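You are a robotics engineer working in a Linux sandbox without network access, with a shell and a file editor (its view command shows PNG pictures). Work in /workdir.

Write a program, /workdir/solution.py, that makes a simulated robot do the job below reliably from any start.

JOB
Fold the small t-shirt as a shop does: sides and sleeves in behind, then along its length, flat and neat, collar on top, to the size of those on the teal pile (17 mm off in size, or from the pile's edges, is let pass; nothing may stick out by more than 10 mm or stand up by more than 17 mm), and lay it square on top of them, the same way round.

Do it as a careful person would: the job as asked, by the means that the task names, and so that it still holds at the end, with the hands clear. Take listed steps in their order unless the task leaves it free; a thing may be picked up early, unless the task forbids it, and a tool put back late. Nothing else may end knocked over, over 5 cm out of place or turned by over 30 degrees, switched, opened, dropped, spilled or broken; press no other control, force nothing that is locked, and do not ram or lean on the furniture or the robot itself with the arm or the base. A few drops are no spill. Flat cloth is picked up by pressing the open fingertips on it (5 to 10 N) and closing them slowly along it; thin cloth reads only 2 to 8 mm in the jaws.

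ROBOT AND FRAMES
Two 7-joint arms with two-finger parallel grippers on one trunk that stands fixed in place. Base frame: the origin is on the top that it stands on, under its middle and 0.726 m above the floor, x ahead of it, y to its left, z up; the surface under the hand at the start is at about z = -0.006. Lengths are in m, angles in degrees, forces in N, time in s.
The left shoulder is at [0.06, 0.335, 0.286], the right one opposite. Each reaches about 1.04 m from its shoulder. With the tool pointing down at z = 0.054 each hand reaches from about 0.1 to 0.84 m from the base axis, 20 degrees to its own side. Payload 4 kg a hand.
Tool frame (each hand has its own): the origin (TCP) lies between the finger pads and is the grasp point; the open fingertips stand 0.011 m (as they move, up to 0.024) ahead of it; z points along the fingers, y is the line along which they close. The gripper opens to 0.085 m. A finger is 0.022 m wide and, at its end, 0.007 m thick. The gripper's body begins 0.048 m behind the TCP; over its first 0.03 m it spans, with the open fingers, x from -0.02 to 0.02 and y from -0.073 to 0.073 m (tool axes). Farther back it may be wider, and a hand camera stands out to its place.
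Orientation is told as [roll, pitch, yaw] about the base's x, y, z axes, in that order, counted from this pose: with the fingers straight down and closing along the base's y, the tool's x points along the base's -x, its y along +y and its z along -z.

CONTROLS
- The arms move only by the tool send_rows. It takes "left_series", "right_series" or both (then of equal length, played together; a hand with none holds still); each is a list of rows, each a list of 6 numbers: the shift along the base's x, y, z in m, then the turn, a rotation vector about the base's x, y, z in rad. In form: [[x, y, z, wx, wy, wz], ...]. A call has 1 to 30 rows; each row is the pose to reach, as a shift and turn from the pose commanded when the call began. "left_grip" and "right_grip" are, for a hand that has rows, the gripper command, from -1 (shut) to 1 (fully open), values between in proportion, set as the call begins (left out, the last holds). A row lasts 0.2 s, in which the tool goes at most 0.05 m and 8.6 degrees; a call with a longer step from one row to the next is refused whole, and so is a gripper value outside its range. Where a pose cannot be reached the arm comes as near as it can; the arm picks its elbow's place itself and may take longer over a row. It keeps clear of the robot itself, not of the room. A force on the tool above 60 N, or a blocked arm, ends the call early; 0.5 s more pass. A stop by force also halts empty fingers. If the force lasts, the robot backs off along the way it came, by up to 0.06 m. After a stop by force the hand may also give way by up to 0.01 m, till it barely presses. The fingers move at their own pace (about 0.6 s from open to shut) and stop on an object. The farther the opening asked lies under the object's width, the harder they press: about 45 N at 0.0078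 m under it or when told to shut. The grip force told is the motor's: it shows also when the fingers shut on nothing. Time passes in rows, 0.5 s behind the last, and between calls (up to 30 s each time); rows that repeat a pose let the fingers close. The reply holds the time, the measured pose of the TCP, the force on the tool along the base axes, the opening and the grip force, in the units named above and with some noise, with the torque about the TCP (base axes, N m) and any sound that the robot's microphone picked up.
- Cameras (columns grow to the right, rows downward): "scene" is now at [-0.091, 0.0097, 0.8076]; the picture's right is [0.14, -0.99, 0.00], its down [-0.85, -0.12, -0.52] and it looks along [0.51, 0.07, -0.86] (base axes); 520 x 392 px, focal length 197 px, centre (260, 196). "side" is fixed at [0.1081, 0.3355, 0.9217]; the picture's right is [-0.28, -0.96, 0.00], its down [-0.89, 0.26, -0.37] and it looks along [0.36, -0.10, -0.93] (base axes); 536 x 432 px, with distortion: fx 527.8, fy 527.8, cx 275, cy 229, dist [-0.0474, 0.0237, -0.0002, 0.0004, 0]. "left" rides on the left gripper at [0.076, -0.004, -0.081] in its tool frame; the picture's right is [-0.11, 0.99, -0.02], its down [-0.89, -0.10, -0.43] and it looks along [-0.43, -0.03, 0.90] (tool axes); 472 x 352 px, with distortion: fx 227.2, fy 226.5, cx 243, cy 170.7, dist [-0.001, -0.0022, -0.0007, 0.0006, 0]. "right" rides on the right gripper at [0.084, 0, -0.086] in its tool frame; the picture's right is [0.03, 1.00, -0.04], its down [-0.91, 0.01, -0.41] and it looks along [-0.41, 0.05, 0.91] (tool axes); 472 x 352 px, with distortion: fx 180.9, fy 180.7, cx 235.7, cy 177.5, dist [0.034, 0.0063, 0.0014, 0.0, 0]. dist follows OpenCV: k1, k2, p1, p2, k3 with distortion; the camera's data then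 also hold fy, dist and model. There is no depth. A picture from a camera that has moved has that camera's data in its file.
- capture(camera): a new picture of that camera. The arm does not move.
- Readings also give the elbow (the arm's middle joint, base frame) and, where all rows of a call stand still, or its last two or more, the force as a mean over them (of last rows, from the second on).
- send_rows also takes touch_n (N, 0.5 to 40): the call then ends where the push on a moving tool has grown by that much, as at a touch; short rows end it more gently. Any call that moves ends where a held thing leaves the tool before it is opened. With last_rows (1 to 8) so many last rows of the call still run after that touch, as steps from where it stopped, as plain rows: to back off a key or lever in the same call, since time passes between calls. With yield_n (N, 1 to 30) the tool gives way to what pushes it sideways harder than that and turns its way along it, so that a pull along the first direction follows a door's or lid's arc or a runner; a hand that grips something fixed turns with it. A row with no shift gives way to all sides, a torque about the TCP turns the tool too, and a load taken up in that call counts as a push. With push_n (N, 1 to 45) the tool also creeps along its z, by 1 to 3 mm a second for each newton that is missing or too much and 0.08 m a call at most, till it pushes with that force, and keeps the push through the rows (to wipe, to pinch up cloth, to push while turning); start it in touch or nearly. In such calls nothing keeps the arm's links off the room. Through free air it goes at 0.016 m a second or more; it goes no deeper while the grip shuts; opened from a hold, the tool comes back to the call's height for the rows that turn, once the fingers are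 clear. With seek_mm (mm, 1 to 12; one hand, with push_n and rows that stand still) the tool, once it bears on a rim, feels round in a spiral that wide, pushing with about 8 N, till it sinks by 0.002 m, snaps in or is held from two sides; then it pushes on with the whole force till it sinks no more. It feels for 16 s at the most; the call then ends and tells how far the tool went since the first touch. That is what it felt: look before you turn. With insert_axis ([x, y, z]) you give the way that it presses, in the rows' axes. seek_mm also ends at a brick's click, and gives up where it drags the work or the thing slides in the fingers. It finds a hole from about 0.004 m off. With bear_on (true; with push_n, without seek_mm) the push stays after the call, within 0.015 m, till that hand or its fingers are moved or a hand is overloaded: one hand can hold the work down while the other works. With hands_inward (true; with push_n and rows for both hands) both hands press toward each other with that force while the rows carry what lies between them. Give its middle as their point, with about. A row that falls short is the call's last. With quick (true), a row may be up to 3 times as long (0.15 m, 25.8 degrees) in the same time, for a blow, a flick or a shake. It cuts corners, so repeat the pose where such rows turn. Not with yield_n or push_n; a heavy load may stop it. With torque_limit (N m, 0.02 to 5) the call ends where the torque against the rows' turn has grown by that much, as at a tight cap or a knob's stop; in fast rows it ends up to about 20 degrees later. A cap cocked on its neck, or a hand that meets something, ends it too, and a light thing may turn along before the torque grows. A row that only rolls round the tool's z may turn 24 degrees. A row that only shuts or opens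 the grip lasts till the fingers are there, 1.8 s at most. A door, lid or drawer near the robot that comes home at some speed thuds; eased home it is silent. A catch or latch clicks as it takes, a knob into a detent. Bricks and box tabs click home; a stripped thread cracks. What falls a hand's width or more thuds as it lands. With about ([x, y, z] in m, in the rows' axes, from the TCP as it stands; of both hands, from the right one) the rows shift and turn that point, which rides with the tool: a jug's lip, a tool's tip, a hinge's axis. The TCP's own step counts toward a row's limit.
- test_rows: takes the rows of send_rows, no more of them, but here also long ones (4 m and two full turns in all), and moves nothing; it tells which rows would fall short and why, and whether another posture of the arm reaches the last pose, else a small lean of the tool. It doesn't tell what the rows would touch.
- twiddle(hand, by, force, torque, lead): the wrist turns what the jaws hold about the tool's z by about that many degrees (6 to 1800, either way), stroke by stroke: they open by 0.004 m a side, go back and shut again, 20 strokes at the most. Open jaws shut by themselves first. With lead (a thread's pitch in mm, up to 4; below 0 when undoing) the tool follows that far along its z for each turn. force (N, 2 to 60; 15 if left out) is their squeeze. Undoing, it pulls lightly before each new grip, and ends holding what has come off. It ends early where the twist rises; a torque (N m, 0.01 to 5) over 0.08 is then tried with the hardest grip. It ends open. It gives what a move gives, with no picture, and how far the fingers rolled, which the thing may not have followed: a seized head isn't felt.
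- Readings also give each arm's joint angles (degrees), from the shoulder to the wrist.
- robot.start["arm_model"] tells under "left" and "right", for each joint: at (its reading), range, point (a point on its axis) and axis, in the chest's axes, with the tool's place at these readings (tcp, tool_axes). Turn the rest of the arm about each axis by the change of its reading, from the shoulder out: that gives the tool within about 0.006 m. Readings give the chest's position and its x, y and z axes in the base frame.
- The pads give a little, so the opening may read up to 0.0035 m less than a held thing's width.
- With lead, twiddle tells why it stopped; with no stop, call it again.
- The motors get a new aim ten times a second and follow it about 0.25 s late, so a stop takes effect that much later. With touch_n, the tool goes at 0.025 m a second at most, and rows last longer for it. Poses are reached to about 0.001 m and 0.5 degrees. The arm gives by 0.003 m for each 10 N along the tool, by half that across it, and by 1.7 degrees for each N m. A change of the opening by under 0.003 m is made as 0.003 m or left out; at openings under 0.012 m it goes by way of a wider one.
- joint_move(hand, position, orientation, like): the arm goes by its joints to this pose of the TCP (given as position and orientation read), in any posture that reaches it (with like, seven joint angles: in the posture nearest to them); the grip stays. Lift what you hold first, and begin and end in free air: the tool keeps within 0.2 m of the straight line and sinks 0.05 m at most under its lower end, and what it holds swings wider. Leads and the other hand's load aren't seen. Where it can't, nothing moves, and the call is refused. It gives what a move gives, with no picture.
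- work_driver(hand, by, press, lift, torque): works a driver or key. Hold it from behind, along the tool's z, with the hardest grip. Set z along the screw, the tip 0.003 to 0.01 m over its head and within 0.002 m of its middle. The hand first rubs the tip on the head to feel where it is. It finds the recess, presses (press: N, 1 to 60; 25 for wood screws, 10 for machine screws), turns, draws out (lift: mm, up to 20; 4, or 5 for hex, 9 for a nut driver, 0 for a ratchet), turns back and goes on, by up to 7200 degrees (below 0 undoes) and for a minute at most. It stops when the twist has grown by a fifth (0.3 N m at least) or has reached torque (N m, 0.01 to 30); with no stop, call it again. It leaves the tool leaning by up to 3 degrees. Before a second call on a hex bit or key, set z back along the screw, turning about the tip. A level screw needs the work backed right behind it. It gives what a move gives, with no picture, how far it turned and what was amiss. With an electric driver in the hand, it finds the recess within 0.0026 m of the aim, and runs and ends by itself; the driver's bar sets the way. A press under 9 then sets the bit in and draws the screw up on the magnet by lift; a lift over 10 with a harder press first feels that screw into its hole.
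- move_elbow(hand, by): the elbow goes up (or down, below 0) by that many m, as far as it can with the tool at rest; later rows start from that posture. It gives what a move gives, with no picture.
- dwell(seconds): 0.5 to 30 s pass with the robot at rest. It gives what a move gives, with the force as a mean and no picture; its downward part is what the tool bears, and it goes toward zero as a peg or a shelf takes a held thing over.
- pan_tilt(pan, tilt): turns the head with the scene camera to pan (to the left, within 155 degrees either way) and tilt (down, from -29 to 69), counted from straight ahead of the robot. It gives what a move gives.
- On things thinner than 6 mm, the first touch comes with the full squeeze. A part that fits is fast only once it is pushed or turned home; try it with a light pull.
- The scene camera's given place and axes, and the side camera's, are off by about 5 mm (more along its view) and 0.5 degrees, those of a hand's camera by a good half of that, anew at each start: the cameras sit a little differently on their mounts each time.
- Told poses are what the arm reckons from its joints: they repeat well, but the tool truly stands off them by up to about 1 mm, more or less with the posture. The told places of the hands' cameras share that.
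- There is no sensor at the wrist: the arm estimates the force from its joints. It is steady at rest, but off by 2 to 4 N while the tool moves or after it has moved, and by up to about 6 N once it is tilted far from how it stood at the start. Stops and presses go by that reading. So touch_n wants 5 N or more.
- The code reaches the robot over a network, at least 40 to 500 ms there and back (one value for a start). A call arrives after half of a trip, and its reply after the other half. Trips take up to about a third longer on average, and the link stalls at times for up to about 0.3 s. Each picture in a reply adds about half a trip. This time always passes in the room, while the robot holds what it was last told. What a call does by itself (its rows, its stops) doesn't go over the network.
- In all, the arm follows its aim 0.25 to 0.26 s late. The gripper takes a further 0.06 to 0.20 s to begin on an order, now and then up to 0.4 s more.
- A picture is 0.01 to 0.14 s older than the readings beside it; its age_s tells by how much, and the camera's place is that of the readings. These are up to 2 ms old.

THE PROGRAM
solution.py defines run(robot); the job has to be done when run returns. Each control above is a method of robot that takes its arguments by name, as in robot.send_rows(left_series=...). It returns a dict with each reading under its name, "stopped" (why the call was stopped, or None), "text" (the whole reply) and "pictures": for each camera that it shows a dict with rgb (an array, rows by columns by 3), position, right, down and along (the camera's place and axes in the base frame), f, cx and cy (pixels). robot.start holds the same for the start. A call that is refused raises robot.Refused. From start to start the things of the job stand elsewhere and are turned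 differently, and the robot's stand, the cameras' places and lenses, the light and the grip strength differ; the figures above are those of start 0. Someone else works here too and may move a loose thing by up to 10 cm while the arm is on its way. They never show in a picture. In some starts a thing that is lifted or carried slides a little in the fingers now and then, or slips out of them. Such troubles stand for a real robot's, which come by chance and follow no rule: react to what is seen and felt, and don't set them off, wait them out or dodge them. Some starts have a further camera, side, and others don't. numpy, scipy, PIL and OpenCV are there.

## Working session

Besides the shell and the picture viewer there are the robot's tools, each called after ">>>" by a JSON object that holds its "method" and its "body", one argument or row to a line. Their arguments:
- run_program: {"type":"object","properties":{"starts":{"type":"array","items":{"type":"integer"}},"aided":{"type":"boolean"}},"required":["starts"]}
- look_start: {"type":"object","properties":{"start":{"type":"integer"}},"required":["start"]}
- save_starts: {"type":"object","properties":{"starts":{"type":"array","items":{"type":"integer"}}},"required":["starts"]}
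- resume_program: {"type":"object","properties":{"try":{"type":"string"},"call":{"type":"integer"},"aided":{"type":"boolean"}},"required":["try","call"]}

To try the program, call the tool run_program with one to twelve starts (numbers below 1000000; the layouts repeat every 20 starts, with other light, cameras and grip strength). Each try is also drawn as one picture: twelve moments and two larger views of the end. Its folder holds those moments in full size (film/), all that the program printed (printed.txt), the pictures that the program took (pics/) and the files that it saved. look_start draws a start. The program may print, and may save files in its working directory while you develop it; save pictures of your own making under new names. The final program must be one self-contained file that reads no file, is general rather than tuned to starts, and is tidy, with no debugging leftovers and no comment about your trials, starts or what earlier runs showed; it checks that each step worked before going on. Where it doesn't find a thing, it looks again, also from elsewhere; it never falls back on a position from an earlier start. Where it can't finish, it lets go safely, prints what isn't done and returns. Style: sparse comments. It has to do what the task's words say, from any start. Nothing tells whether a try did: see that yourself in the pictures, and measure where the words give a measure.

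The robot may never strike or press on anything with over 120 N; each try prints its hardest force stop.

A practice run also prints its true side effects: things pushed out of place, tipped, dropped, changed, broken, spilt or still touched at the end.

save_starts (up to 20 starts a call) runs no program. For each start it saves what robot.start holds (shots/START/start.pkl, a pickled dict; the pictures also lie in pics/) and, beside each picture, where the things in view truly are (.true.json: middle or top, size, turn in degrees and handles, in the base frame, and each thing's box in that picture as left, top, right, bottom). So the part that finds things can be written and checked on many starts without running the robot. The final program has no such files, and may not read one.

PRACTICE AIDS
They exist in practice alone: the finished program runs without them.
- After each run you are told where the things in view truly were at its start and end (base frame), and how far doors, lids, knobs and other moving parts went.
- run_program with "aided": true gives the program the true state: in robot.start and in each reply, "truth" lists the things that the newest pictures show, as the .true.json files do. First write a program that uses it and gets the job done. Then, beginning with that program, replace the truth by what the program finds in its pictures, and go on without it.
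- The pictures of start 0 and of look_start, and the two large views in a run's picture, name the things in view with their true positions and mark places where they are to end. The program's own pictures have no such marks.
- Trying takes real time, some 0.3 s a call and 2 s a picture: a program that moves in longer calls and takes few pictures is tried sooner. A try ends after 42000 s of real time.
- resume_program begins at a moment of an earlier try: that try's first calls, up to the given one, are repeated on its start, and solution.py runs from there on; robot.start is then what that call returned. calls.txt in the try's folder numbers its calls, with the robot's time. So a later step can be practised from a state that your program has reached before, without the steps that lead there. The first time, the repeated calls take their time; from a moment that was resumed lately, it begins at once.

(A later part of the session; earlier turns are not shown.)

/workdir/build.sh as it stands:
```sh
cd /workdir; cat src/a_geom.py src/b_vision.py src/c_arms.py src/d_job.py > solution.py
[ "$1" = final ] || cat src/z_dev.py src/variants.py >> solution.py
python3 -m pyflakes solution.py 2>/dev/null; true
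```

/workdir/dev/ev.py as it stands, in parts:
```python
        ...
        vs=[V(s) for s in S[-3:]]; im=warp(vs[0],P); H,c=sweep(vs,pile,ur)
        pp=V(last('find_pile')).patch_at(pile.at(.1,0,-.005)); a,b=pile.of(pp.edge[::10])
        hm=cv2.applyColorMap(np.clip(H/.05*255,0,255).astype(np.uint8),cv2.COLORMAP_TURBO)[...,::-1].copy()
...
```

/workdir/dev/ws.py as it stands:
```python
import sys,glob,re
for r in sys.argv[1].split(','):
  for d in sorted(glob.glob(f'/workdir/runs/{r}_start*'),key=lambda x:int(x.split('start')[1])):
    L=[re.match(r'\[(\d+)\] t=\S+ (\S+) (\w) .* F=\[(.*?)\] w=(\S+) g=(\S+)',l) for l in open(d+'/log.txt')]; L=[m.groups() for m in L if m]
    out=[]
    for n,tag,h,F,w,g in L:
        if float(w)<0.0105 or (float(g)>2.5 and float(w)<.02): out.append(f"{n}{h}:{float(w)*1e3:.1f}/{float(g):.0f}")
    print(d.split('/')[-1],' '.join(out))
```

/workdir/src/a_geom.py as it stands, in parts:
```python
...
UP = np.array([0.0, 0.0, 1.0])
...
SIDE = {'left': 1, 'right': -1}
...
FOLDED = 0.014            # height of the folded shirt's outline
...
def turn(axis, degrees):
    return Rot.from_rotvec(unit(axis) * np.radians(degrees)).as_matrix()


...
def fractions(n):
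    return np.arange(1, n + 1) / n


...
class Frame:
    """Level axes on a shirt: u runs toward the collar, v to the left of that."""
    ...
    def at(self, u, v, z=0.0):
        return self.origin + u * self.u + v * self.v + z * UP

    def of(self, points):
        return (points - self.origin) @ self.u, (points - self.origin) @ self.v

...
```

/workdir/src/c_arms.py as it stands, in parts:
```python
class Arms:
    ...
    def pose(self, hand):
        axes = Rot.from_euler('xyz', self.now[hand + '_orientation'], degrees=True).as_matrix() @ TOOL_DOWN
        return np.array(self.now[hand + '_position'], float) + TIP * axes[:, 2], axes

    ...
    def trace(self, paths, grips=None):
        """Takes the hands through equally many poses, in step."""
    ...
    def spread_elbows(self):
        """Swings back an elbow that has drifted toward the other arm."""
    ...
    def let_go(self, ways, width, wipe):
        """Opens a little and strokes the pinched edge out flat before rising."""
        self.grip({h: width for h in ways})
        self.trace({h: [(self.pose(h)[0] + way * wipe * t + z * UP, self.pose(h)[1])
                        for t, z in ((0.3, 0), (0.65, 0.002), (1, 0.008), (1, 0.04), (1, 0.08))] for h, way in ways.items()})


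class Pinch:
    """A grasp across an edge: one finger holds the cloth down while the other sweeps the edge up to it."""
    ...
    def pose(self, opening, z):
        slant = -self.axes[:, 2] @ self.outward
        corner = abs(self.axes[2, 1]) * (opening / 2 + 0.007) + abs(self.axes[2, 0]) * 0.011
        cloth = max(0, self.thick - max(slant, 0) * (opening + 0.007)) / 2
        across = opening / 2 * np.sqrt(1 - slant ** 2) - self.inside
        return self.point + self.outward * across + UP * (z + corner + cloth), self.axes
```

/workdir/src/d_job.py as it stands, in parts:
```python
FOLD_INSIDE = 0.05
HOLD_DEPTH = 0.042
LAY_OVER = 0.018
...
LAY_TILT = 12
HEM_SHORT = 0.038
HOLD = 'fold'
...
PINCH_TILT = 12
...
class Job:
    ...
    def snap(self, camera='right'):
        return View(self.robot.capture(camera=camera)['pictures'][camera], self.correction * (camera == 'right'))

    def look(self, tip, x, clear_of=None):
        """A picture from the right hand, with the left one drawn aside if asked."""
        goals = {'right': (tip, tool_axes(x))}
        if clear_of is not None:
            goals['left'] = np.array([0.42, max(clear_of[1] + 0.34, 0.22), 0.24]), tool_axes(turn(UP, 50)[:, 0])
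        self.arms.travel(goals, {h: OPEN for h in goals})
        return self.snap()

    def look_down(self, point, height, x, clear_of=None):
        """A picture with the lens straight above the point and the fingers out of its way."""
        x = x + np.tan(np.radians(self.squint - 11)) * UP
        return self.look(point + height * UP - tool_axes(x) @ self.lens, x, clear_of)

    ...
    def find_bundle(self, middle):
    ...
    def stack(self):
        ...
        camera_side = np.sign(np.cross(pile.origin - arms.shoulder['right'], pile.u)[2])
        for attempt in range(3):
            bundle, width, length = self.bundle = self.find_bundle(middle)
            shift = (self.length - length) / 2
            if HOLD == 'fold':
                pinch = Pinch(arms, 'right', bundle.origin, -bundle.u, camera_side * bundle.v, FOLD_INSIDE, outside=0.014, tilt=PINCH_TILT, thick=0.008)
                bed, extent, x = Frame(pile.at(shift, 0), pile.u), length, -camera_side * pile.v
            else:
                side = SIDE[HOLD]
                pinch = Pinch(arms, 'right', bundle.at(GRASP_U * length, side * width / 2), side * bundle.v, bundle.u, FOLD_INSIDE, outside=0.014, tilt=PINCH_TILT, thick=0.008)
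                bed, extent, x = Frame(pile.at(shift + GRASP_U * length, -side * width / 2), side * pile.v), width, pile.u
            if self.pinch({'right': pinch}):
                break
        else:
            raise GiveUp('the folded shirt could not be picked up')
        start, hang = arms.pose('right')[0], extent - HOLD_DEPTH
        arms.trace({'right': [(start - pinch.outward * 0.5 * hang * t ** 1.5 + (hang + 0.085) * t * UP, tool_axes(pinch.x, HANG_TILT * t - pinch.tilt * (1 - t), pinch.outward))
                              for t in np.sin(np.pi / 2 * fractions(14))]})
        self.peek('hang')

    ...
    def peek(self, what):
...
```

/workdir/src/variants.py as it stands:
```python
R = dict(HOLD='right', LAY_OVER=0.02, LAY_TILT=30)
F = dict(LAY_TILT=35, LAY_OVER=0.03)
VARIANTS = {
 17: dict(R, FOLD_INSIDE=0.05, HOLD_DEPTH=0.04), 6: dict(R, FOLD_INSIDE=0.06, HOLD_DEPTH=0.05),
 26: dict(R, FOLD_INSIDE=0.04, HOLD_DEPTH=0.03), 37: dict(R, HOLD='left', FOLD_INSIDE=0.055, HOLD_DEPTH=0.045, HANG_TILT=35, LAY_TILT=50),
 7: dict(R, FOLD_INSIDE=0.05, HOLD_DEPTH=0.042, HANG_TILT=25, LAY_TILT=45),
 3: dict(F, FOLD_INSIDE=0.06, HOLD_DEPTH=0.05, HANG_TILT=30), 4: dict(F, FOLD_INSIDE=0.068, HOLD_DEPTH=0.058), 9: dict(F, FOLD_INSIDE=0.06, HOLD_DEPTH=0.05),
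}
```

View /workdir/b.png

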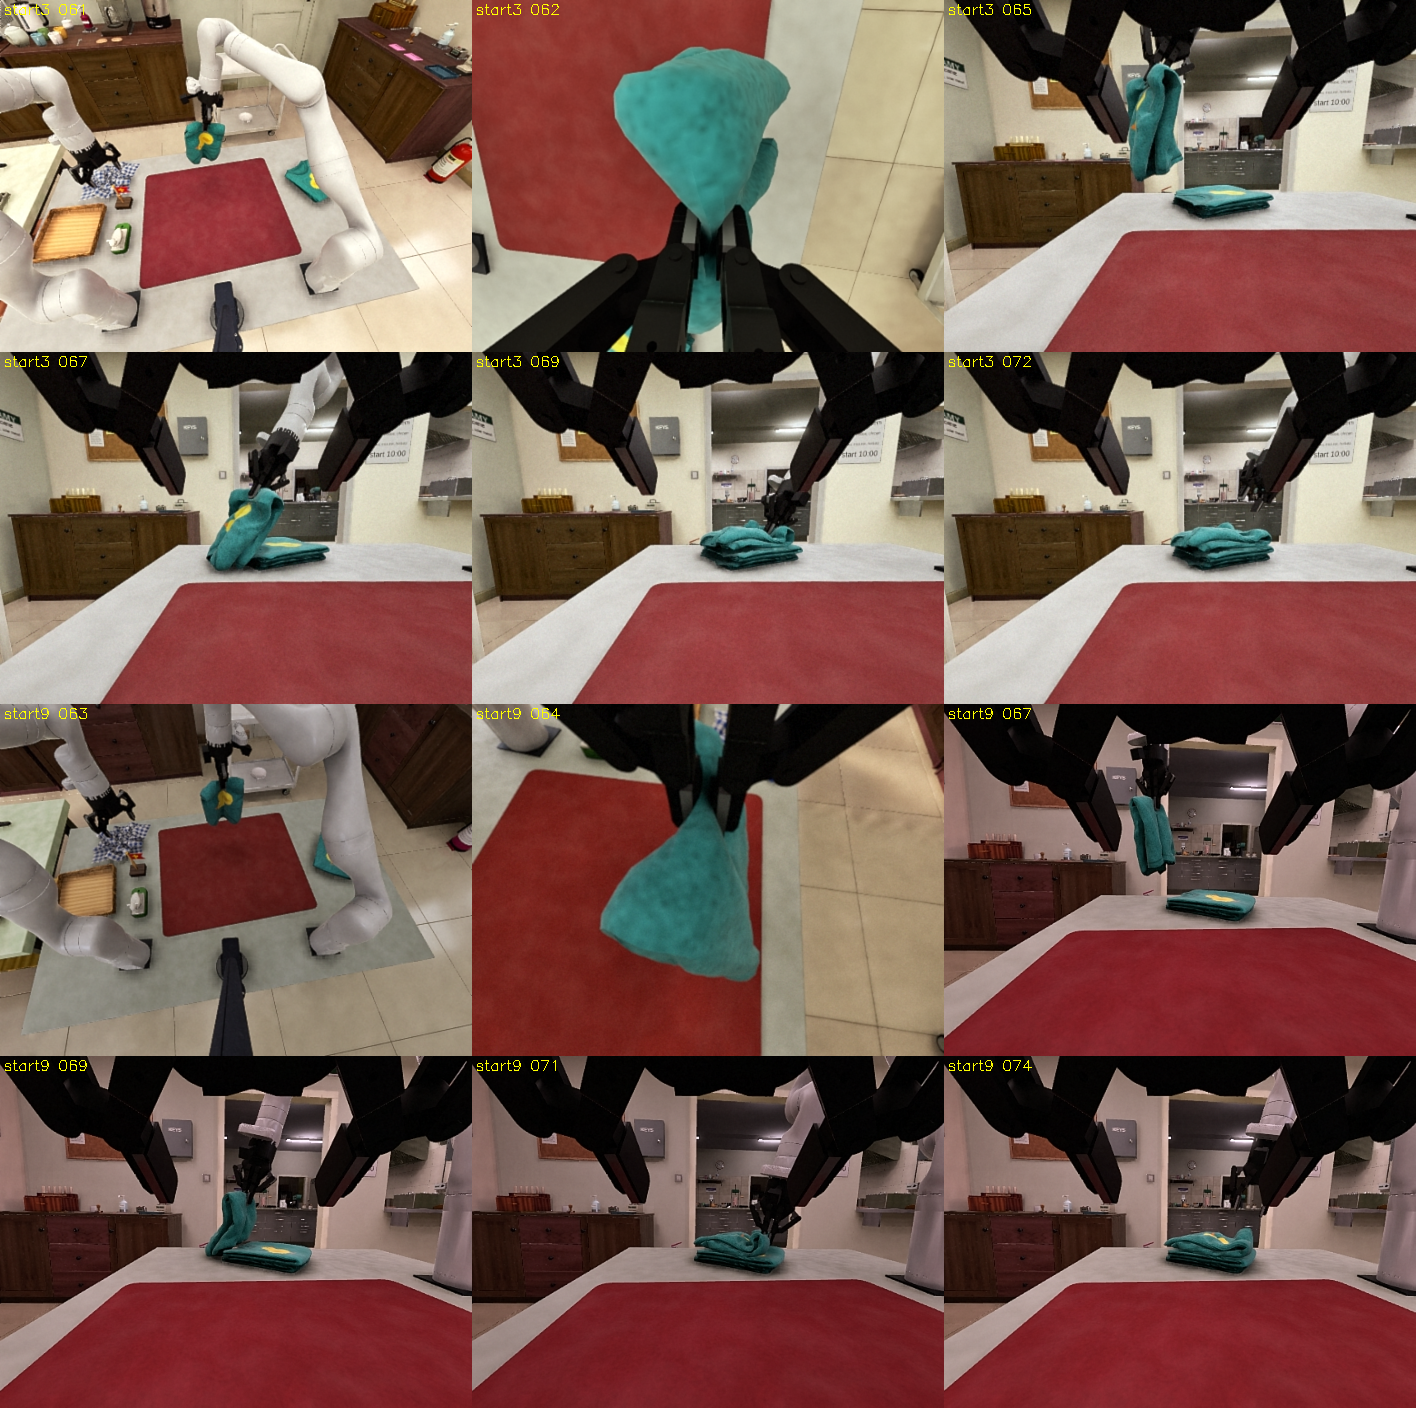

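```bash
cd /workdir && python3 - <<'E'
p='src/d_job.py'; s=open(p).read()
a=s.index("            else:\n                side = SIDE[HOLD]"); b=s.index("            if self.pinch({'right': pinch}):")
s=s[:a]+'''            else:
                u, v = bundle.of(self.patch.edge)
                extent = u[abs(v) < 0.012].max()
                pinch = Pinch(arms, 'right', bundle.at(extent, 0), bundle.u, camera_side * bundle.v, FOLD_INSIDE, outside=0.008, tilt=PINCH_TILT, thick=0.008)
                bed, x = Frame(pile.at(shift + extent, 0), -pile.u), -camera_side * pile.v
'''+s[b:]
open(p,'w').write(s)
open('src/variants.py','w').write('''C = dict(HOLD='collar', LAY_OVER=0.0, LAY_TILT=25)
VARIANTS = {
 17: dict(C, FOLD_INSIDE=0.075, HOLD_DEPTH=0.05), 6: dict(C, FOLD_INSIDE=0.066, HOLD_DEPTH=0.042, HEM_SHORT=0.05),
 3: dict(HOOK='two', END='fold', FOLD_INSIDE=0.035), 9: dict(HOOK='two', END='fold', FOLD_INSIDE=0.028),
 7: dict(HOOK='two', END='collar', FOLD_INSIDE=0.032), 18: dict(HOOK='two', END='sides', FOLD_INSIDE=0.032),
 16: dict(HOOK='tow', FOLD_INSIDE=0.04, RAD=0.0), 13: dict(HOOK='tow', FOLD_INSIDE=0.04, RAD=0.06),
}
def two(job, spy):
    arms = job.arms
    def stack():
        bundle, width, length = job.bundle = job.find_bundle(job.shirt.at(0.73 * job.collar, 0, FOLDED))
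        arms.spread_elbows()
        u, v = bundle.of(job.patch.edge); P = {}; e = 1 if END == 'fold' else -1
        for h, side in SIDE.items():
            across = side * (width / 2 - 0.025)
            if END == 'sides':
                top = u[abs(v - across) < .008].max() - 0.025
                P[h] = Pinch(arms, h, bundle.at(top, side * (side * v[abs(u - top) < .01]).max()), side * bundle.v, bundle.u, FOLD_INSIDE, outside=0.012, tilt=12, thick=0.008)
            else:
                P[h] = Pinch(arms, h, bundle.at(0 if e > 0 else u[abs(v - across) < .008].max(), across), -e * bundle.u, side * bundle.v - 0.05 * UP, FOLD_INSIDE, outside=0.014, tilt=10, thick=0.008)
        assert job.pinch(P)
        hang = length - FOLD_INSIDE + 0.005 - (e < 0) * 0.015; S = {h: arms.pose(h) for h in P}; inward = e * bundle.u
        def ax(h, a): return turn(np.cross(UP, inward), a) @ S[h][1]
        arms.trace({h: [(S[h][0] + inward * 0.5 * hang * t ** 1.5 + (hang + 0.06) * t * UP, ax(h, (30 if END == 'sides' else 10) * t)) for t in np.sin(np.pi / 2 * fractions(14))] for h in P})
        job.snap('scene'); job.peek('hang')
        x0 = -0.06 if e > 0 else 0.06
        way = [(0.5 * hang, hang + .06), (x0 - 0.02, hang + .03), (x0, hang), (x0 + hang + 0.01, 0.02)]
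        pts = [np.array(a) + (np.array(b) - a) * t for a, b, n in zip(way, way[1:], (8, 4, 18)) for t in fractions(n)]
        arms.trace({h: [(S[h][0] + inward * d + z * UP, ax(h, (30 + 30 * t) if END == 'sides' else 10 + 25 * t)) for (d, z), t in zip(pts, fractions(len(pts)))] for h in P})
        arms.let_go({h: inward for h in P}, 0.03, 0.02)
        base = bundle.of(S['right'][0])[0]
        job.pile = Frame(bundle.at(base + x0 + hang + .035, 0), -bundle.u) if e > 0 else Frame(bundle.at(base - x0 - 0.005, 0), -bundle.u)
        job.look(job.pile.at(.1, 0, .2), bundle.u, clear_of=job.pile.at(.1, 0))
        job.look_down(job.pile.at(.1, 0), 0.3, bundle.u)
    job.stack = stack
def tow(job, spy):
    arms = job.arms
    def stack():
        bundle, width, length = job.bundle = job.find_bundle(job.shirt.at(0.73 * job.collar, 0, FOLDED))
        p = Pinch(arms, 'right', bundle.origin, -bundle.u, -bundle.v, FOLD_INSIDE, outside=0.014, thick=0.008)
        assert job.pinch({'right': p})
        tip, axes = arms.pose('right'); back = -0.1 * bundle.u
        c = bundle.at(0.16, -RAD)
        arms.trace({'right': [(tip + back * t + 0.012 * t * UP, axes) for t in fractions(5)] + [(c + back + turn(UP, a) @ (tip - c) + .012 * UP, turn(UP, a) @ axes) for a in 180 * fractions(40)]})
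        arms.let_go({'right': bundle.u}, 0.03, 0.03)
        job.pile = Frame(bundle.at(0.22, -2 * RAD), -bundle.u)
        job.look_down(job.pile.at(.1, 0), 0.3, bundle.u)
    job.stack = stack
''')
p='dev/ev.py'; s=open(p).read()
s=s.replace("a,b=pile.of(pp.edge[::10])","a,b=pile.of(pp.edge[::10]) if pp and 'HOOK' not in log.split('\\n')[0] else (np.array([0,.22]),np.array([-.09,.09]))")
open(p,'w').write(s)
E
sh build.sh; cat dev/fake.py; python3 dev/fake.py 17 3 7 18 16 13 2>&1 | tail -20
```

```text
import sys, os, pickle, json, glob, time, numpy as np, cv2
from scipy.spatial.transform import Rotation as Rot
sys.path.insert(0,'/workdir'); import solution as S
HALF=[(0,.1665),(.26,.165),(.25,.203),(.335,.258),(.346,.2525),(.41,.14),(.44,.065),(.45,.054),(.434,.02)]
CUT=[(0,.085),(.428,.09),(.44,.065),(.45,.054),(.434,.02)]
def poly(l,r): return np.array(l+[(u,-v) for u,v in r[::-1]])
BUN=[(.22,.088)]+CUT[1:]
SHAPES=[poly(HALF,HALF),poly(HALF,CUT),poly(CUT,CUT),poly(BUN,BUN),None]
class Fake:
    class Refused(Exception): pass
    def __init__(s, n):
        s.start = pickle.load(open(f'/workdir/shots/{n%20}/start.pkl','rb'))
        T=s.start['truth'] = sum([json.load(open(f))['things'] for f in glob.glob(f'/workdir/shots/{n%20}/pics/*.true.json')],[])
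        s.st = dict(s.start); s.stage=0; s.zm=[t for t in T if t['name']=='dark red mat'][0]['foot_top_z'][1]
        C=np.array([t for t in T if t['name']=='small t-shirt'][0]['own_corners']); s.sh=S.Frame(np.r_[(C[0]+C[1])[:2]/2,s.zm+.007],np.cross(C[1]-C[0],S.UP))
        pl=[t for t in T if t['name']=='folded t-shirt']
        if pl: C=np.array(pl[0]['corners']); hi=C[np.argsort(-C[:,2])[:2]].mean(0); lo=C[np.argsort(C[:,2])[:2]].mean(0)
        else: lo=np.array([.25,-.45,0]); hi=lo+[1,0,0]
        s.pile=S.Frame(np.r_[lo[:2],s.zm+.03],hi-lo)
        p=s.start['pictures']['right']; R=s.R('right'); s.cam={k:R.T@np.array(p[k]) for k in('right','down','along')}; s.cp=R.T@(np.array(p['position'])-s.st['right_position'])
        s.dark=p['rgb'].max(2)<30; s.dark[:190]=0
    def R(s,h): return Rot.from_euler('xyz',s.st[h+'_orientation'],degrees=True).as_matrix()@S.TOOL_DOWN
    def pan_tilt(s,**k): return dict(s.st)
    def joint_move(s,**k): return dict(s.st)
    def dwell(s,**k): return dict(s.st)
    def capture(s, camera):
        s.st['clock'] += 0.4; p=dict(s.start['pictures'][camera])
        if camera=='right':
            R=s.R('right'); p.update({k:R@v for k,v in s.cam.items()},position=R@s.cp+s.st['right_position'])
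        im=np.full_like(p['rgb'],140); p['rgb']=im; v=S.View(p)
        def draw(f,P,c): cv2.fillPoly(im,[np.clip(v.pixels(f.at(P[:,:1],P[:,1:]))*16,-1e6,1e6).astype(np.int32)],c,cv2.LINE_AA,4)
        def dens(P): return np.vstack([np.linspace(a,b,12) for a,b in zip(P,np.roll(P,-1,0))])
        if SHAPES[min(s.stage,4)] is not None: draw(s.sh,dens(SHAPES[s.stage]),(40,130,125))
        draw(s.pile,dens(SHAPES[3]-[.225,0])*[.96,1],(40,130,125)); a=np.linspace(0,6.28,20); draw(s.pile,np.c_[.08+.04*np.cos(a),.035*np.sin(a)],(230,200,50))
        if camera=='right': im[s.dark]=10
        return dict(pictures={camera:p},text='',stopped=None,truth=s.st['truth'])
    def send_rows(s, **k):
        was=any(s.st[h+'_grasp_force']>3 for h in S.SIDE)
        for h in ('left','right'):
            if h+'_series' not in k: continue
            R = np.array([[0]*6]+k[h+'_series']); assert 2 <= len(R) <= 31
            assert np.linalg.norm(np.diff(R[:,:3],axis=0),axis=1).max() <= 0.05, R
            r = Rot.from_rotvec(R[:,3:]); assert np.degrees((r[1:]*r[:-1].inv()).magnitude()).max() <= 8.6, R
            s.st[h+'_position'] = np.round(np.array(s.st[h+'_position'])+R[-1,:3],4).tolist(); s.st[h+'_contact_force']=[0,0,0]
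            if 'touch_n' in k: s.st[h+'_position'][2]=s.zm+.024; s.st[h+'_contact_force']=[0,0,9]
            s.st[h+'_orientation'] = np.round((r[-1]*Rot.from_euler('xyz',s.st[h+'_orientation'],degrees=True)).as_euler('xyz',degrees=True),1).tolist()
            if h+'_grip' in k: g=k[h+'_grip']; s.st[h+'_grip_width']=round(max(.003,(g+1)*.0425),4); s.st[h+'_grasp_force']=40 if g==-1 else 0
            A=S.Arms(s); A.now=s.st; j=A.heading(h,*A.pose(h))[1]
            s.st[h+'_joint angles'] = [0]*6+[j if h=='right' else -j]
        if was and not any(s.st[h+'_grasp_force']>3 for h in S.SIDE): s.stage+=1
        s.st['clock'] += 0.2*len(R)+0.6; s.st['stopped']='touch' if 'touch_n' in k else None
        return dict(s.st)
for n in map(int,sys.argv[1:]):
    os.makedirs(f'/tmp/start{n}',exist_ok=True); os.chdir(f'/tmp/start{n}'); os.system('rm -f log.txt *.pkl')
    t=time.time(); f=Fake(n); S.run(f); print(n,round(f.st['clock']),f.stage,round(time.time()-t,1))
17 156 4 4.0
3 140 4 4.1
7 140 4 3.9
18 140 4 3.9
16 136 4 3.3
13 137 4 3.2
```

>>> {"method": "run_program", "body": {
  "starts": [17,6,3,9,7,18,16,13],
  "aided": true
}}

```text
start 17: the program ran to its end; ended at 164 s after 82 calls; force stops 0; side effects: none; picture: runs/013_start17/film.png
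truly, at the start (base frame, m): small t-shirt middle [0.411, -0.018, 0.004], its own corners (two of the hem, then the upper outer ends) [[0.166, -0.165, 0.003], [0.194, 0.167, 0.004], [0.547, 0.223, 0.005], [0.504, -0.28, 0.005]], the middle of its top edge [0.613, -0.035, 0.003], 100% lying open; folded t-shirt middle [0.386, -0.479, 0.027]; easter banner middle [0.447, 0.35, 0.071], turned -97.0 degrees; folded t-shirt middle [0.384, -0.487, 0.007]; dark red mat middle [0.378, -0.007, 0.0], turned -97.0 degrees; banner block middle [0.45, 0.378, 0.01], turned -97.0 degrees; plaster lamb middle [0.33, 0.391, 0.038], turned -176.0 degrees
truly, at the end (base frame, m): small t-shirt middle [0.385, -0.482, 0.055], its own corners (two of the hem, then the upper outer ends) [[0.483, -0.564, 0.053], [0.455, -0.58, 0.045], [0.452, -0.464, 0.05], [0.348, -0.521, 0.051]], the middle of its top edge [0.39, -0.489, 0.062], 25% lying open; folded t-shirt middle [0.386, -0.479, 0.027]; folded t-shirt middle [0.384, -0.487, 0.007]; easter banner middle [0.447, 0.35, 0.071], turned -97.0 degrees; banner block middle [0.45, 0.378, 0.01], turned -97.0 degrees; plaster lamb middle [0.33, 0.391, 0.038], turned -176.0 degrees; dark red mat middle [0.378, -0.007, 0.0], turned -97.0 degrees; checked napkin middle [0.645, 0.441, 0.009], its own corners [[0.565, 0.57, -0.002], [0.542, 0.356, -0.002], [0.72, 0.302, -0.002], [0.742, 0.536, -0.002]], 48% lying open; square basket middle [0.403, 0.566, 0.013], turned -95.0 degrees

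start 6: the program ran to its end; ended at 181 s after 91 calls; force stops 0; side effects: none; picture: runs/013_start6/film.png
truly, at the start (base frame, m): small t-shirt middle [0.434, -0.099, -0.001], its own corners (two of the hem, then the upper outer ends) [[0.208, -0.273, -0.002], [0.196, 0.059, -0.001], [0.539, 0.157, -0.001], [0.557, -0.347, -0.001]], the middle of its top edge [0.636, -0.092, -0.002], 100% lying open; easter banner middle [0.476, 0.307, 0.066], turned -91.0 degrees; dark red mat middle [0.412, -0.078, -0.005], turned -93.0 degrees; banner block middle [0.477, 0.335, 0.005], turned -91.0 degrees; folded t-shirt middle [0.315, -0.518, 0.022]; plaster lamb middle [0.309, 0.318, 0.033], turned -167.0 degrees; folded t-shirt middle [0.321, -0.524, 0.002]; checked napkin middle [0.629, 0.393, 0.004], its own corners [[0.542, 0.517, -0.007], [0.531, 0.301, -0.007], [0.712, 0.258, -0.007], [0.72, 0.493, -0.007]], 48% lying open
truly, at the end (base frame, m): small t-shirt middle [0.315, -0.515, 0.049], its own corners (two of the hem, then the upper outer ends) [[0.423, -0.498, 0.053], [0.42, -0.524, 0.05], [0.354, -0.456, 0.047], [0.324, -0.561, 0.043]], the middle of its top edge [0.347, -0.509, 0.048], 24% lying open; easter banner middle [0.476, 0.307, 0.066], turned -91.0 degrees; folded t-shirt middle [0.315, -0.518, 0.021]; folded t-shirt middle [0.321, -0.524, 0.002]; banner block middle [0.477, 0.335, 0.005], turned -91.0 degrees; plaster lamb middle [0.309, 0.318, 0.033], turned -167.0 degrees; checked napkin middle [0.629, 0.393, 0.004], its own corners [[0.542, 0.517, -0.007], [0.531, 0.301, -0.007], [0.712, 0.258, -0.007], [0.72, 0.493, -0.007]], 48% lying open; square basket middle [0.387, 0.508, 0.008], turned -80.0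 degrees; dark red mat middle [0.412, -0.078, -0.005], turned -93.0 degrees

start 3: the program ran to its end; ended at 143 s after 71 calls; force stops 0; side effects: none; picture: runs/013_start3/film.png
truly, at the start (base frame, m): small t-shirt middle [0.478, -0.011, -0.002], its own corners (two of the hem, then the upper outer ends) [[0.267, -0.204, -0.003], [0.228, 0.126, -0.002], [0.561, 0.253, -0.001], [0.621, -0.248, -0.001]], the middle of its top edge [0.678, 0.013, -0.007], 100% lying open; easter banner middle [0.479, 0.365, 0.065], turned -94.0 degrees; banner block middle [0.481, 0.392, 0.004], turned -94.0 degrees; plaster lamb middle [0.316, 0.375, 0.032], turned -180.0 degrees; folded t-shirt middle [0.478, -0.464, 0.021]; folded t-shirt middle [0.486, -0.466, 0.001]; dark red mat middle [0.394, 0.004, -0.006], turned -87.0 degrees; checked napkin middle [0.626, 0.483, 0.003], its own corners [[0.526, 0.597, -0.008], [0.537, 0.382, -0.008], [0.721, 0.357, -0.008], [0.706, 0.592, -0.008]], 48% lying open
truly, at the end (base frame, m): small t-shirt middle [0.564, 0.0, 0.01], its own corners (two of the hem, then the upper outer ends) [[0.459, -0.053, 0.0], [0.472, 0.027, 0.0], [0.53, -0.048, 0.017], [0.514, 0.033, 0.018]], the middle of its top edge [0.453, -0.013, -0.003], 26% lying open; easter banner middle [0.479, 0.365, 0.065], turned -94.0 degrees; dark red mat middle [0.394, 0.004, -0.006], turned -87.0 degrees; banner block middle [0.481, 0.392, 0.004], turned -94.0 degrees; plaster lamb middle [0.316, 0.375, 0.032], turned -180.0 degrees; square basket middle [0.376, 0.578, 0.007], turned -91.0 degrees; checked napkin middle [0.626, 0.483, 0.003], its own corners [[0.526, 0.597, -0.008], [0.537, 0.382, -0.008], [0.721, 0.357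, -0.008], [0.706, 0.592, -0.008]], 48% lying open

start 9: the program ran to its end; ended at 165 s after 74 calls; force stops 0; side effects: none; picture: runs/013_start9/film.png
truly, at the start (base frame, m): small t-shirt middle [0.44, -0.026, 0.002], its own corners (two of the hem, then the upper outer ends) [[0.233, -0.222, 0.002], [0.188, 0.108, 0.002], [0.519, 0.24, 0.003], [0.588, -0.26, 0.003]], the middle of its top edge [0.641, 0.002, 0.002], 100% lying open; easter banner middle [0.408, 0.342, 0.069], turned -87.0 degrees; dark red mat middle [0.41, -0.02, -0.002], turned -83.0 degrees; banner block middle [0.407, 0.369, 0.008], turned -87.0 degrees; plaster lamb middle [0.26, 0.344, 0.036], turned -174.0 degrees; folded t-shirt middle [0.428, -0.484, 0.026]; folded t-shirt middle [0.431, -0.492, 0.006]
truly, at the end (base frame, m): small t-shirt middle [0.516, -0.018, 0.013], its own corners (two of the hem, then the upper outer ends) [[0.44, -0.103, 0.004], [0.422, 0.012, 0.003], [0.473, -0.061, 0.016], [0.46, 0.022, 0.023]], the middle of its top edge [0.401, -0.043, 0.002], 29% lying open; easter banner middle [0.408, 0.342, 0.069], turned -87.0 degrees; dark red mat middle [0.41, -0.02, -0.002], turned -83.0 degrees; banner block middle [0.407, 0.369, 0.008], turned -87.0 degrees; plaster lamb middle [0.26, 0.344, 0.036], turned -174.0 degrees; checked napkin middle [0.565, 0.469, 0.007], its own corners [[0.459, 0.578, -0.003], [0.482, 0.363, -0.003], [0.667, 0.348, -0.003], [0.639, 0.582, -0.003]], 48% lying open; square basket middle [0.312, 0.558, 0.011], turned -80.0 degrees

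start 7: the program ran to its end; ended at 141 s after 74 calls; force stops 0; side effects: none; picture: runs/013_start7/film.png
truly, at the start (base frame, m): small t-shirt middle [0.444, 0.017, -0.002], its own corners (two of the hem, then the upper outer ends) [[0.245, -0.188, -0.003], [0.186, 0.14, -0.002], [0.512, 0.285, -0.002], [0.601, -0.211, -0.002]], the middle of its top edge [0.643, 0.053, -0.003], 100% lying open; easter banner middle [0.415, 0.363, 0.065], turned -93.0 degrees; dark red mat middle [0.46, -0.01, -0.006], turned -84.0 degrees; banner block middle [0.416, 0.391, 0.004], turned -93.0 degrees; plaster lamb middle [0.279, 0.363, 0.032], turned -177.0 degrees; folded t-shirt middle [0.406, -0.476, 0.021]; folded t-shirt middle [0.414, -0.478, 0.001]
truly, at the end (base frame, m): small t-shirt middle [0.457, 0.045, 0.019], its own corners (two of the hem, then the upper outer ends) [[0.376, -0.024, 0.009], [0.351, 0.005, 0.008], [0.466, -0.017, 0.029], [0.432, 0.091, 0.019]], the middle of its top edge [0.423, 0.122, 0.026], 27% lying open; easter banner middle [0.415, 0.363, 0.065], turned -93.0 degrees; dark red mat middle [0.46, -0.01, -0.006], turned -84.0 degrees; banner block middle [0.416, 0.391, 0.004], turned -93.0 degrees; plaster lamb middle [0.279, 0.363, 0.032], turned -177.0 degrees; checked napkin middle [0.574, 0.487, 0.003], its own corners [[0.467, 0.594, -0.008], [0.493, 0.38, -0.008], [0.678, 0.367, -0.008], [0.647, 0.601, -0.008]], 48% lying open; square basket middle [0.316, 0.55, 0.007], turned -76.0 degrees

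start 18: the program ran to its end; ended at 159 s after 79 calls; force stops 0; side effects: none; picture: runs/013_start18/film.png
truly, at the start (base frame, m): small t-shirt middle [0.421, -0.018, 0.005], its own corners (two of the hem, then the upper outer ends) [[0.187, -0.182, 0.005], [0.191, 0.151, 0.005], [0.539, 0.232, 0.006], [0.527, -0.27, 0.004]], the middle of its top edge [0.624, -0.021, 0.004], 100% lying open; easter banner middle [0.475, 0.368, 0.072], turned -96.0 degrees; dark red mat middle [0.361, 0.016, 0.001], turned -97.0 degrees; banner block middle [0.477, 0.395, 0.011], turned -96.0 degrees; plaster lamb middle [0.325, 0.412, 0.039], turned 178.0 degrees; folded t-shirt middle [0.284, -0.466, 0.029]; folded t-shirt middle [0.291, -0.471, 0.009]
truly, at the end (base frame, m): small t-shirt middle [0.413, -0.027, 0.023], its own corners (two of the hem, then the upper outer ends) [[0.389, -0.045, 0.058], [0.383, -0.007, 0.046], [0.376, -0.078, 0.015], [0.417, 0.029, 0.026]], the middle of its top edge [0.392, -0.02, 0.064], 20% lying open; dark red mat middle [0.361, 0.016, 0.001], turned -97.0 degrees; easter banner middle [0.475, 0.368, 0.072], turned -96.0 degrees; banner block middle [0.477, 0.395, 0.011], turned -96.0 degrees; plaster lamb middle [0.325, 0.412, 0.039], turned 178.0 degrees; checked napkin middle [0.64, 0.453, 0.01], its own corners [[0.559, 0.581, 0.0], [0.537, 0.366, 0.0], [0.715, 0.314, 0.0], [0.736, 0.548, 0.0]], 48% lying open; square basket middle [0.389, 0.578, 0.014], turned -91.0 degrees

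start 16: the program ran to its end; ended at 135 s after 66 calls; force stops 0; side effects: none; picture: runs/013_start16/film.png
truly, at the start (base frame, m): small t-shirt middle [0.47, -0.027, -0.002], its own corners (two of the hem, then the upper outer ends) [[0.265, -0.226, -0.003], [0.216, 0.103, -0.002], [0.545, 0.24, -0.002], [0.621, -0.259, -0.002]], the middle of its top edge [0.67, 0.003, -0.003], 100% lying open; easter banner middle [0.432, 0.375, 0.065], turned -88.0 degrees; banner block middle [0.431, 0.402, 0.004], turned -88.0 degrees; folded t-shirt middle [0.498, -0.445, 0.021]; folded t-shirt middle [0.496, -0.453, 0.001]; plaster lamb middle [0.31, 0.392, 0.032], turned -163.0 degrees; dark red mat middle [0.419, 0.007, -0.006], turned -86.0 degrees; checked napkin middle [0.604, 0.492, 0.003], its own corners [[0.503, 0.605, -0.008], [0.517, 0.389, -0.008], [0.701, 0.367, -0.008], [0.683, 0.601, -0.008]], 48% lying open
truly, at the end (base frame, m): small t-shirt middle [0.566, 0.011, 0.008], its own corners (two of the hem, then the upper outer ends) [[0.467, 0.063, 0.0], [0.463, 0.03, 0.0], [0.56, 0.073, 0.008], [0.535, -0.036, 0.01]], the middle of its top edge [0.463, 0.047, -0.003], 25% lying open; dark red mat middle [0.419, 0.007, -0.006], turned -86.0 degrees; easter banner middle [0.432, 0.375, 0.065], turned -88.0 degrees; banner block middle [0.431, 0.402, 0.004], turned -88.0 degrees; plaster lamb middle [0.31, 0.392, 0.032], turned -163.0 degrees; checked napkin middle [0.604, 0.492, 0.003], its own corners [[0.503, 0.605, -0.008], [0.517, 0.389, -0.008], [0.701, 0.367, -0.008], [0.683, 0.601, -0.008]], 48% lying open; square basket middle [0.362, 0.571, 0.007], turned -87.0 degrees

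start 13: the program ran to its end; ended at 54 s after 24 calls; force stops 0; side effects: gift tee is still touched; picture: runs/013_start13/film.png
truly, at the start (base frame, m): small t-shirt middle [0.452, 0.011, 0.006], its own corners (two of the hem, then the upper outer ends) [[0.225, -0.162, 0.005], [0.216, 0.171, 0.006], [0.56, 0.266, 0.006], [0.574, -0.238, 0.006]], the middle of its top edge [0.655, 0.016, 0.005], 100% lying open; easter banner middle [0.457, 0.389, 0.073], turned -97.0 degrees; dark red mat middle [0.458, 0.012, 0.002], turned -92.0 degrees; banner block middle [0.46, 0.417, 0.012], turned -97.0 degrees; plaster lamb middle [0.342, 0.423, 0.04], turned 167.0 degrees; folded t-shirt middle [0.315, -0.413, 0.029]; checked napkin middle [0.654, 0.481, 0.011], its own corners [[0.568, 0.606, 0.0], [0.555, 0.39, 0.0], [0.736, 0.346, 0.0], [0.746, 0.581, 0.0]], 48% lying open; folded t-shirt middle [0.32, -0.42, 0.009]; square basket middle [0.423, 0.588, 0.015], turned -94.0 degrees
truly, at the end (base frame, m): small t-shirt middle [0.452, 0.013, 0.01], its own corners (two of the hem, then the upper outer ends) [[0.228, -0.158, 0.005], [0.216, 0.171, 0.007], [0.56, 0.266, 0.007], [0.571, -0.181, 0.085]], the middle of its top edge [0.654, 0.016, 0.005], 100% lying open; dark red mat middle [0.458, 0.012, 0.002], turned -92.0 degrees; folded t-shirt middle [0.315, -0.413, 0.029]; folded t-shirt middle [0.32, -0.42, 0.009]
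FAILED ['fold the right side in'] Slipped('the cloth slipped out of the fingers')
```

```bash
cd /workdir && python3 dev/ev.py 013; python3 dev/ws.py 013
```

```text
== 3 {'HOOK': 'two', 'END': 'fold', 'FOLD_INSIDE': 0.035} T 143 pinches 4
   pile [179, 218, 0] bundle [176, 227] tops [25, 37] over f/c/l/r [7, 5, 10, 0] duck [97, 6] H50/98 [30, 42]
   true c [101, 2] corners [[12, 82], [5, -83], [208, 93], [202, -85]] neck [212, 3] hem [[210, 44], [189, -35]] top/mean [37, 14] pile c []
== 6 {'HOLD': 'collar', 'LAY_OVER': 0.0, 'LAY_TILT': 25, 'FOLD_INSIDE': 0.066, 'HOLD_DEPTH': 0.042, 'HEM_SHORT': 0.05} T 180 pinches 5
   pile [180, 218, 28] bundle [177, 242] tops [24, 39] over f/c/l/r [-6, 18, -1, -4] duck [47, 14] H50/98 [41, 64]
   true c [110, -1] corners [[19, 80], [25, -86], [225, 81], [229, -72]] neck [142, 6] hem [[217, 21], [216, -5]] top/mean [83, 24] pile c [[110, -4]]
== 7 {'HOOK': 'two', 'END': 'collar', 'FOLD_INSIDE': 0.032} T 140 pinches 4
   pile [179, 219, 0] bundle [175, 232] tops [33, 40] over f/c/l/r [-2, 5, 9, 38] duck None H50/98 [28, 64]
   true c [98, -25] corners [[7, 45], [47, -114], [216, 88], [224, -81]] neck [117, -107] hem [[191, 27], [210, -6]] top/mean [77, 23] pile c []
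== 9 {'HOOK': 'two', 'END': 'fold', 'FOLD_INSIDE': 0.028} T 164 pinches 4
   pile [180, 219, 0] bundle [184, 232] tops [24, 35] over f/c/l/r [-4, 25, 25, 4] duck [114, 8] H50/98 [26, 35]
   true c [113, 5] corners [[19, 91], [22, -87], [222, 101], [228, -88]] neck [231, 13] hem [[201, 78], [202, -38]] top/mean [37, 13] pile c []
== 13 {'HOOK': 'tow', 'FOLD_INSIDE': 0.04, 'RAD': 0.06} T 54 pinches 1
    NOTE 24 fold_side/trace ['stopped in row 3 (left hand): the held thing left the tool; the commanded pose is now the measured one']
    <run_path>.Slipped: the cloth slipped out of the fingers
== 16 {'HOOK': 'tow', 'FOLD_INSIDE': 0.04, 'RAD': 0.0} T 135 pinches 4
   pile [179, 217, 0] bundle [174, 231] tops [23, 36] over f/c/l/r [21, 11, 2, 55] duck None H50/98 [24, 38]
   true c [100, -21] corners [[44, 87], [-18, -56], [230, 8], [160, -142]] neck [196, -72] hem [[190, -88], [199, -56]] top/mean [40, 12] pile c []
== 17 {'HOLD': 'collar', 'LAY_OVER': 0.0, 'LAY_TILT': 25, 'FOLD_INSIDE': 0.075, 'HOLD_DEPTH': 0.05} T 163 pinches 4
   pile [179, 218, 30] bundle [176, 232] tops [30, 36] over f/c/l/r [-9, 33, 4, 6] duck [44, -12] H50/98 [36, 64]
   true c [112, -4] corners [[36, 69], [38, -94], [221, 93], [243, -67]] neck [121, -4] hem [[233, 37], [232, 4]] top/mean [82, 23] pile c [[110, -2]]
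== 18 {'HOOK': 'two', 'END': 'sides', 'FOLD_INSIDE': 0.032} T 158 pinches 4
    NOTE 43 fold_length/survey/look/travel/trace ['right hand out of reach, : row 1 (row 1: joint 6, 7 at its end (1 is at the shoulder); short by 0.009 m and 0.0 degrees)']
    NOTE 45 fold_length/survey/look/travel/trace ['right hand out of reach, : row 1 (row 1: joint 6, 7 at its end (1 is at the shoulder); short by 0.018 m and 0.0 degrees)']
    NOTE 52 fold_length/pinch ['stopped in row 1 (right hand): the held thing left the tool; the commanded pose is now the measured one']
    NOTE 69 stack/trace ['right hand out of reach, : row 26 (row 26: joint 6, 7 at its end (1 is at the shoulder); short by 0.006 m and 1.0 degrees)']
    NOTE 71 stack/let_go/trace ['right hand out of reach, : row 2 (row 2: joint 6, 7 at its end (1 is at the shoulder); short by 0.007 m and 0.0 degrees)']
   pile [177, 216, 0] bundle [170, 236] tops [36, 42] over f/c/l/r [-39, 10, 8, 0] duck None H50/98 [41, 64]
   true c [124, 6] corners [[44, 88], [48, -66], [212, 72], [211, -69]] neck [146, -1] hem [[148, 24], [155, -13]] top/mean [81, 20] pile c []
013_start3 23l:2.4/32 23r:3.2/7 24l:2.0/32 24r:3.2/6 34l:4.4/7 34r:2.4/31 35l:4.4/7 35r:2.0/32 45l:4.4/6 45r:5.2/6 46l:4.0/6 46r:3.2/32 55l:17.6/3 56l:7.2/25 56r:7.2/19 57l:6.8/25 57r:4.8/32 61l:6.8/24 61r:4.8/32
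013_start6 24l:0.4/35 24r:3.2/35 34l:2.1/35 34r:4.0/13 35l:2.1/35 35r:4.0/13 45l:3.2/7 45r:2.3/11 46l:3.2/7 46r:2.3/11 56l:4.0/10 56r:3.6/5 57l:3.6/9 57r:2.3/35 70r:7.1/28 71r:7.1/28 74r:6.3/25 75r:6.3/25 78r:6.3/24 80r:6.1/24
013_start7 24l:1.6/37 24r:4.8/4 25l:1.2/37 25r:3.2/37 36l:3.2/37 36r:2.0/36 37l:2.8/37 37r:2.0/36 47l:4.0/7 47r:4.8/3 48l:3.6/7 48r:3.2/36 59l:4.0/37 59r:2.8/17 60l:3.6/36 60r:2.8/17 64l:3.6/37 64r:2.8/17
013_start9 23l:10.4/2 24l:2.4/5 24r:4.5/7 25l:2.4/5 25r:4.5/7 35l:4.8/3 35r:1.9/30 36l:4.8/3 36r:1.9/29 47l:3.2/29 47r:3.2/20 48l:3.2/30 48r:3.2/30 58r:17.6/3 59l:7.2/8 59r:5.6/22 60l:6.7/6 60r:5.1/20 64l:6.4/4 64r:4.8/20
013_start13 22r:10.4/1 23l:2.4/3 23r:4.0/8 24l:0.0/25 24r:4.0/8
013_start16 23l:2.3/31 23r:3.2/31 24l:2.3/31 24r:3.2/31 34l:4.8/6 34r:2.0/31 35l:4.4/5 35r:2.0/31 45l:4.0/6 45r:4.0/12 46l:4.0/6 46r:3.6/11 56r:4.4/31 57r:4.0/31 58r:4.0/31
013_start17 25l:1.6/29 25r:3.2/29 26l:1.6/29 26r:3.2/29 37l:3.2/29 37r:2.7/8 38l:3.2/29 38r:2.4/7 48l:4.4/3 48r:4.4/7 49l:3.2/29 49r:4.0/6 62r:8.4/28 63r:8.0/29 66r:7.6/28 69r:7.6/27 71r:7.6/28
013_start18 23l:3.3/6 23r:4.4/4 24l:2.2/5 24r:4.1/4 35l:3.3/5 35r:2.2/20 36l:3.3/5 36r:2.2/20 53l:4.1/4 53r:3.7/20 54l:4.1/4 54r:3.3/19 64l:5.9/15 64r:6.3/17 65l:5.6/13 65r:5.9/16 69l:5.6/14 69r:5.9/16
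```

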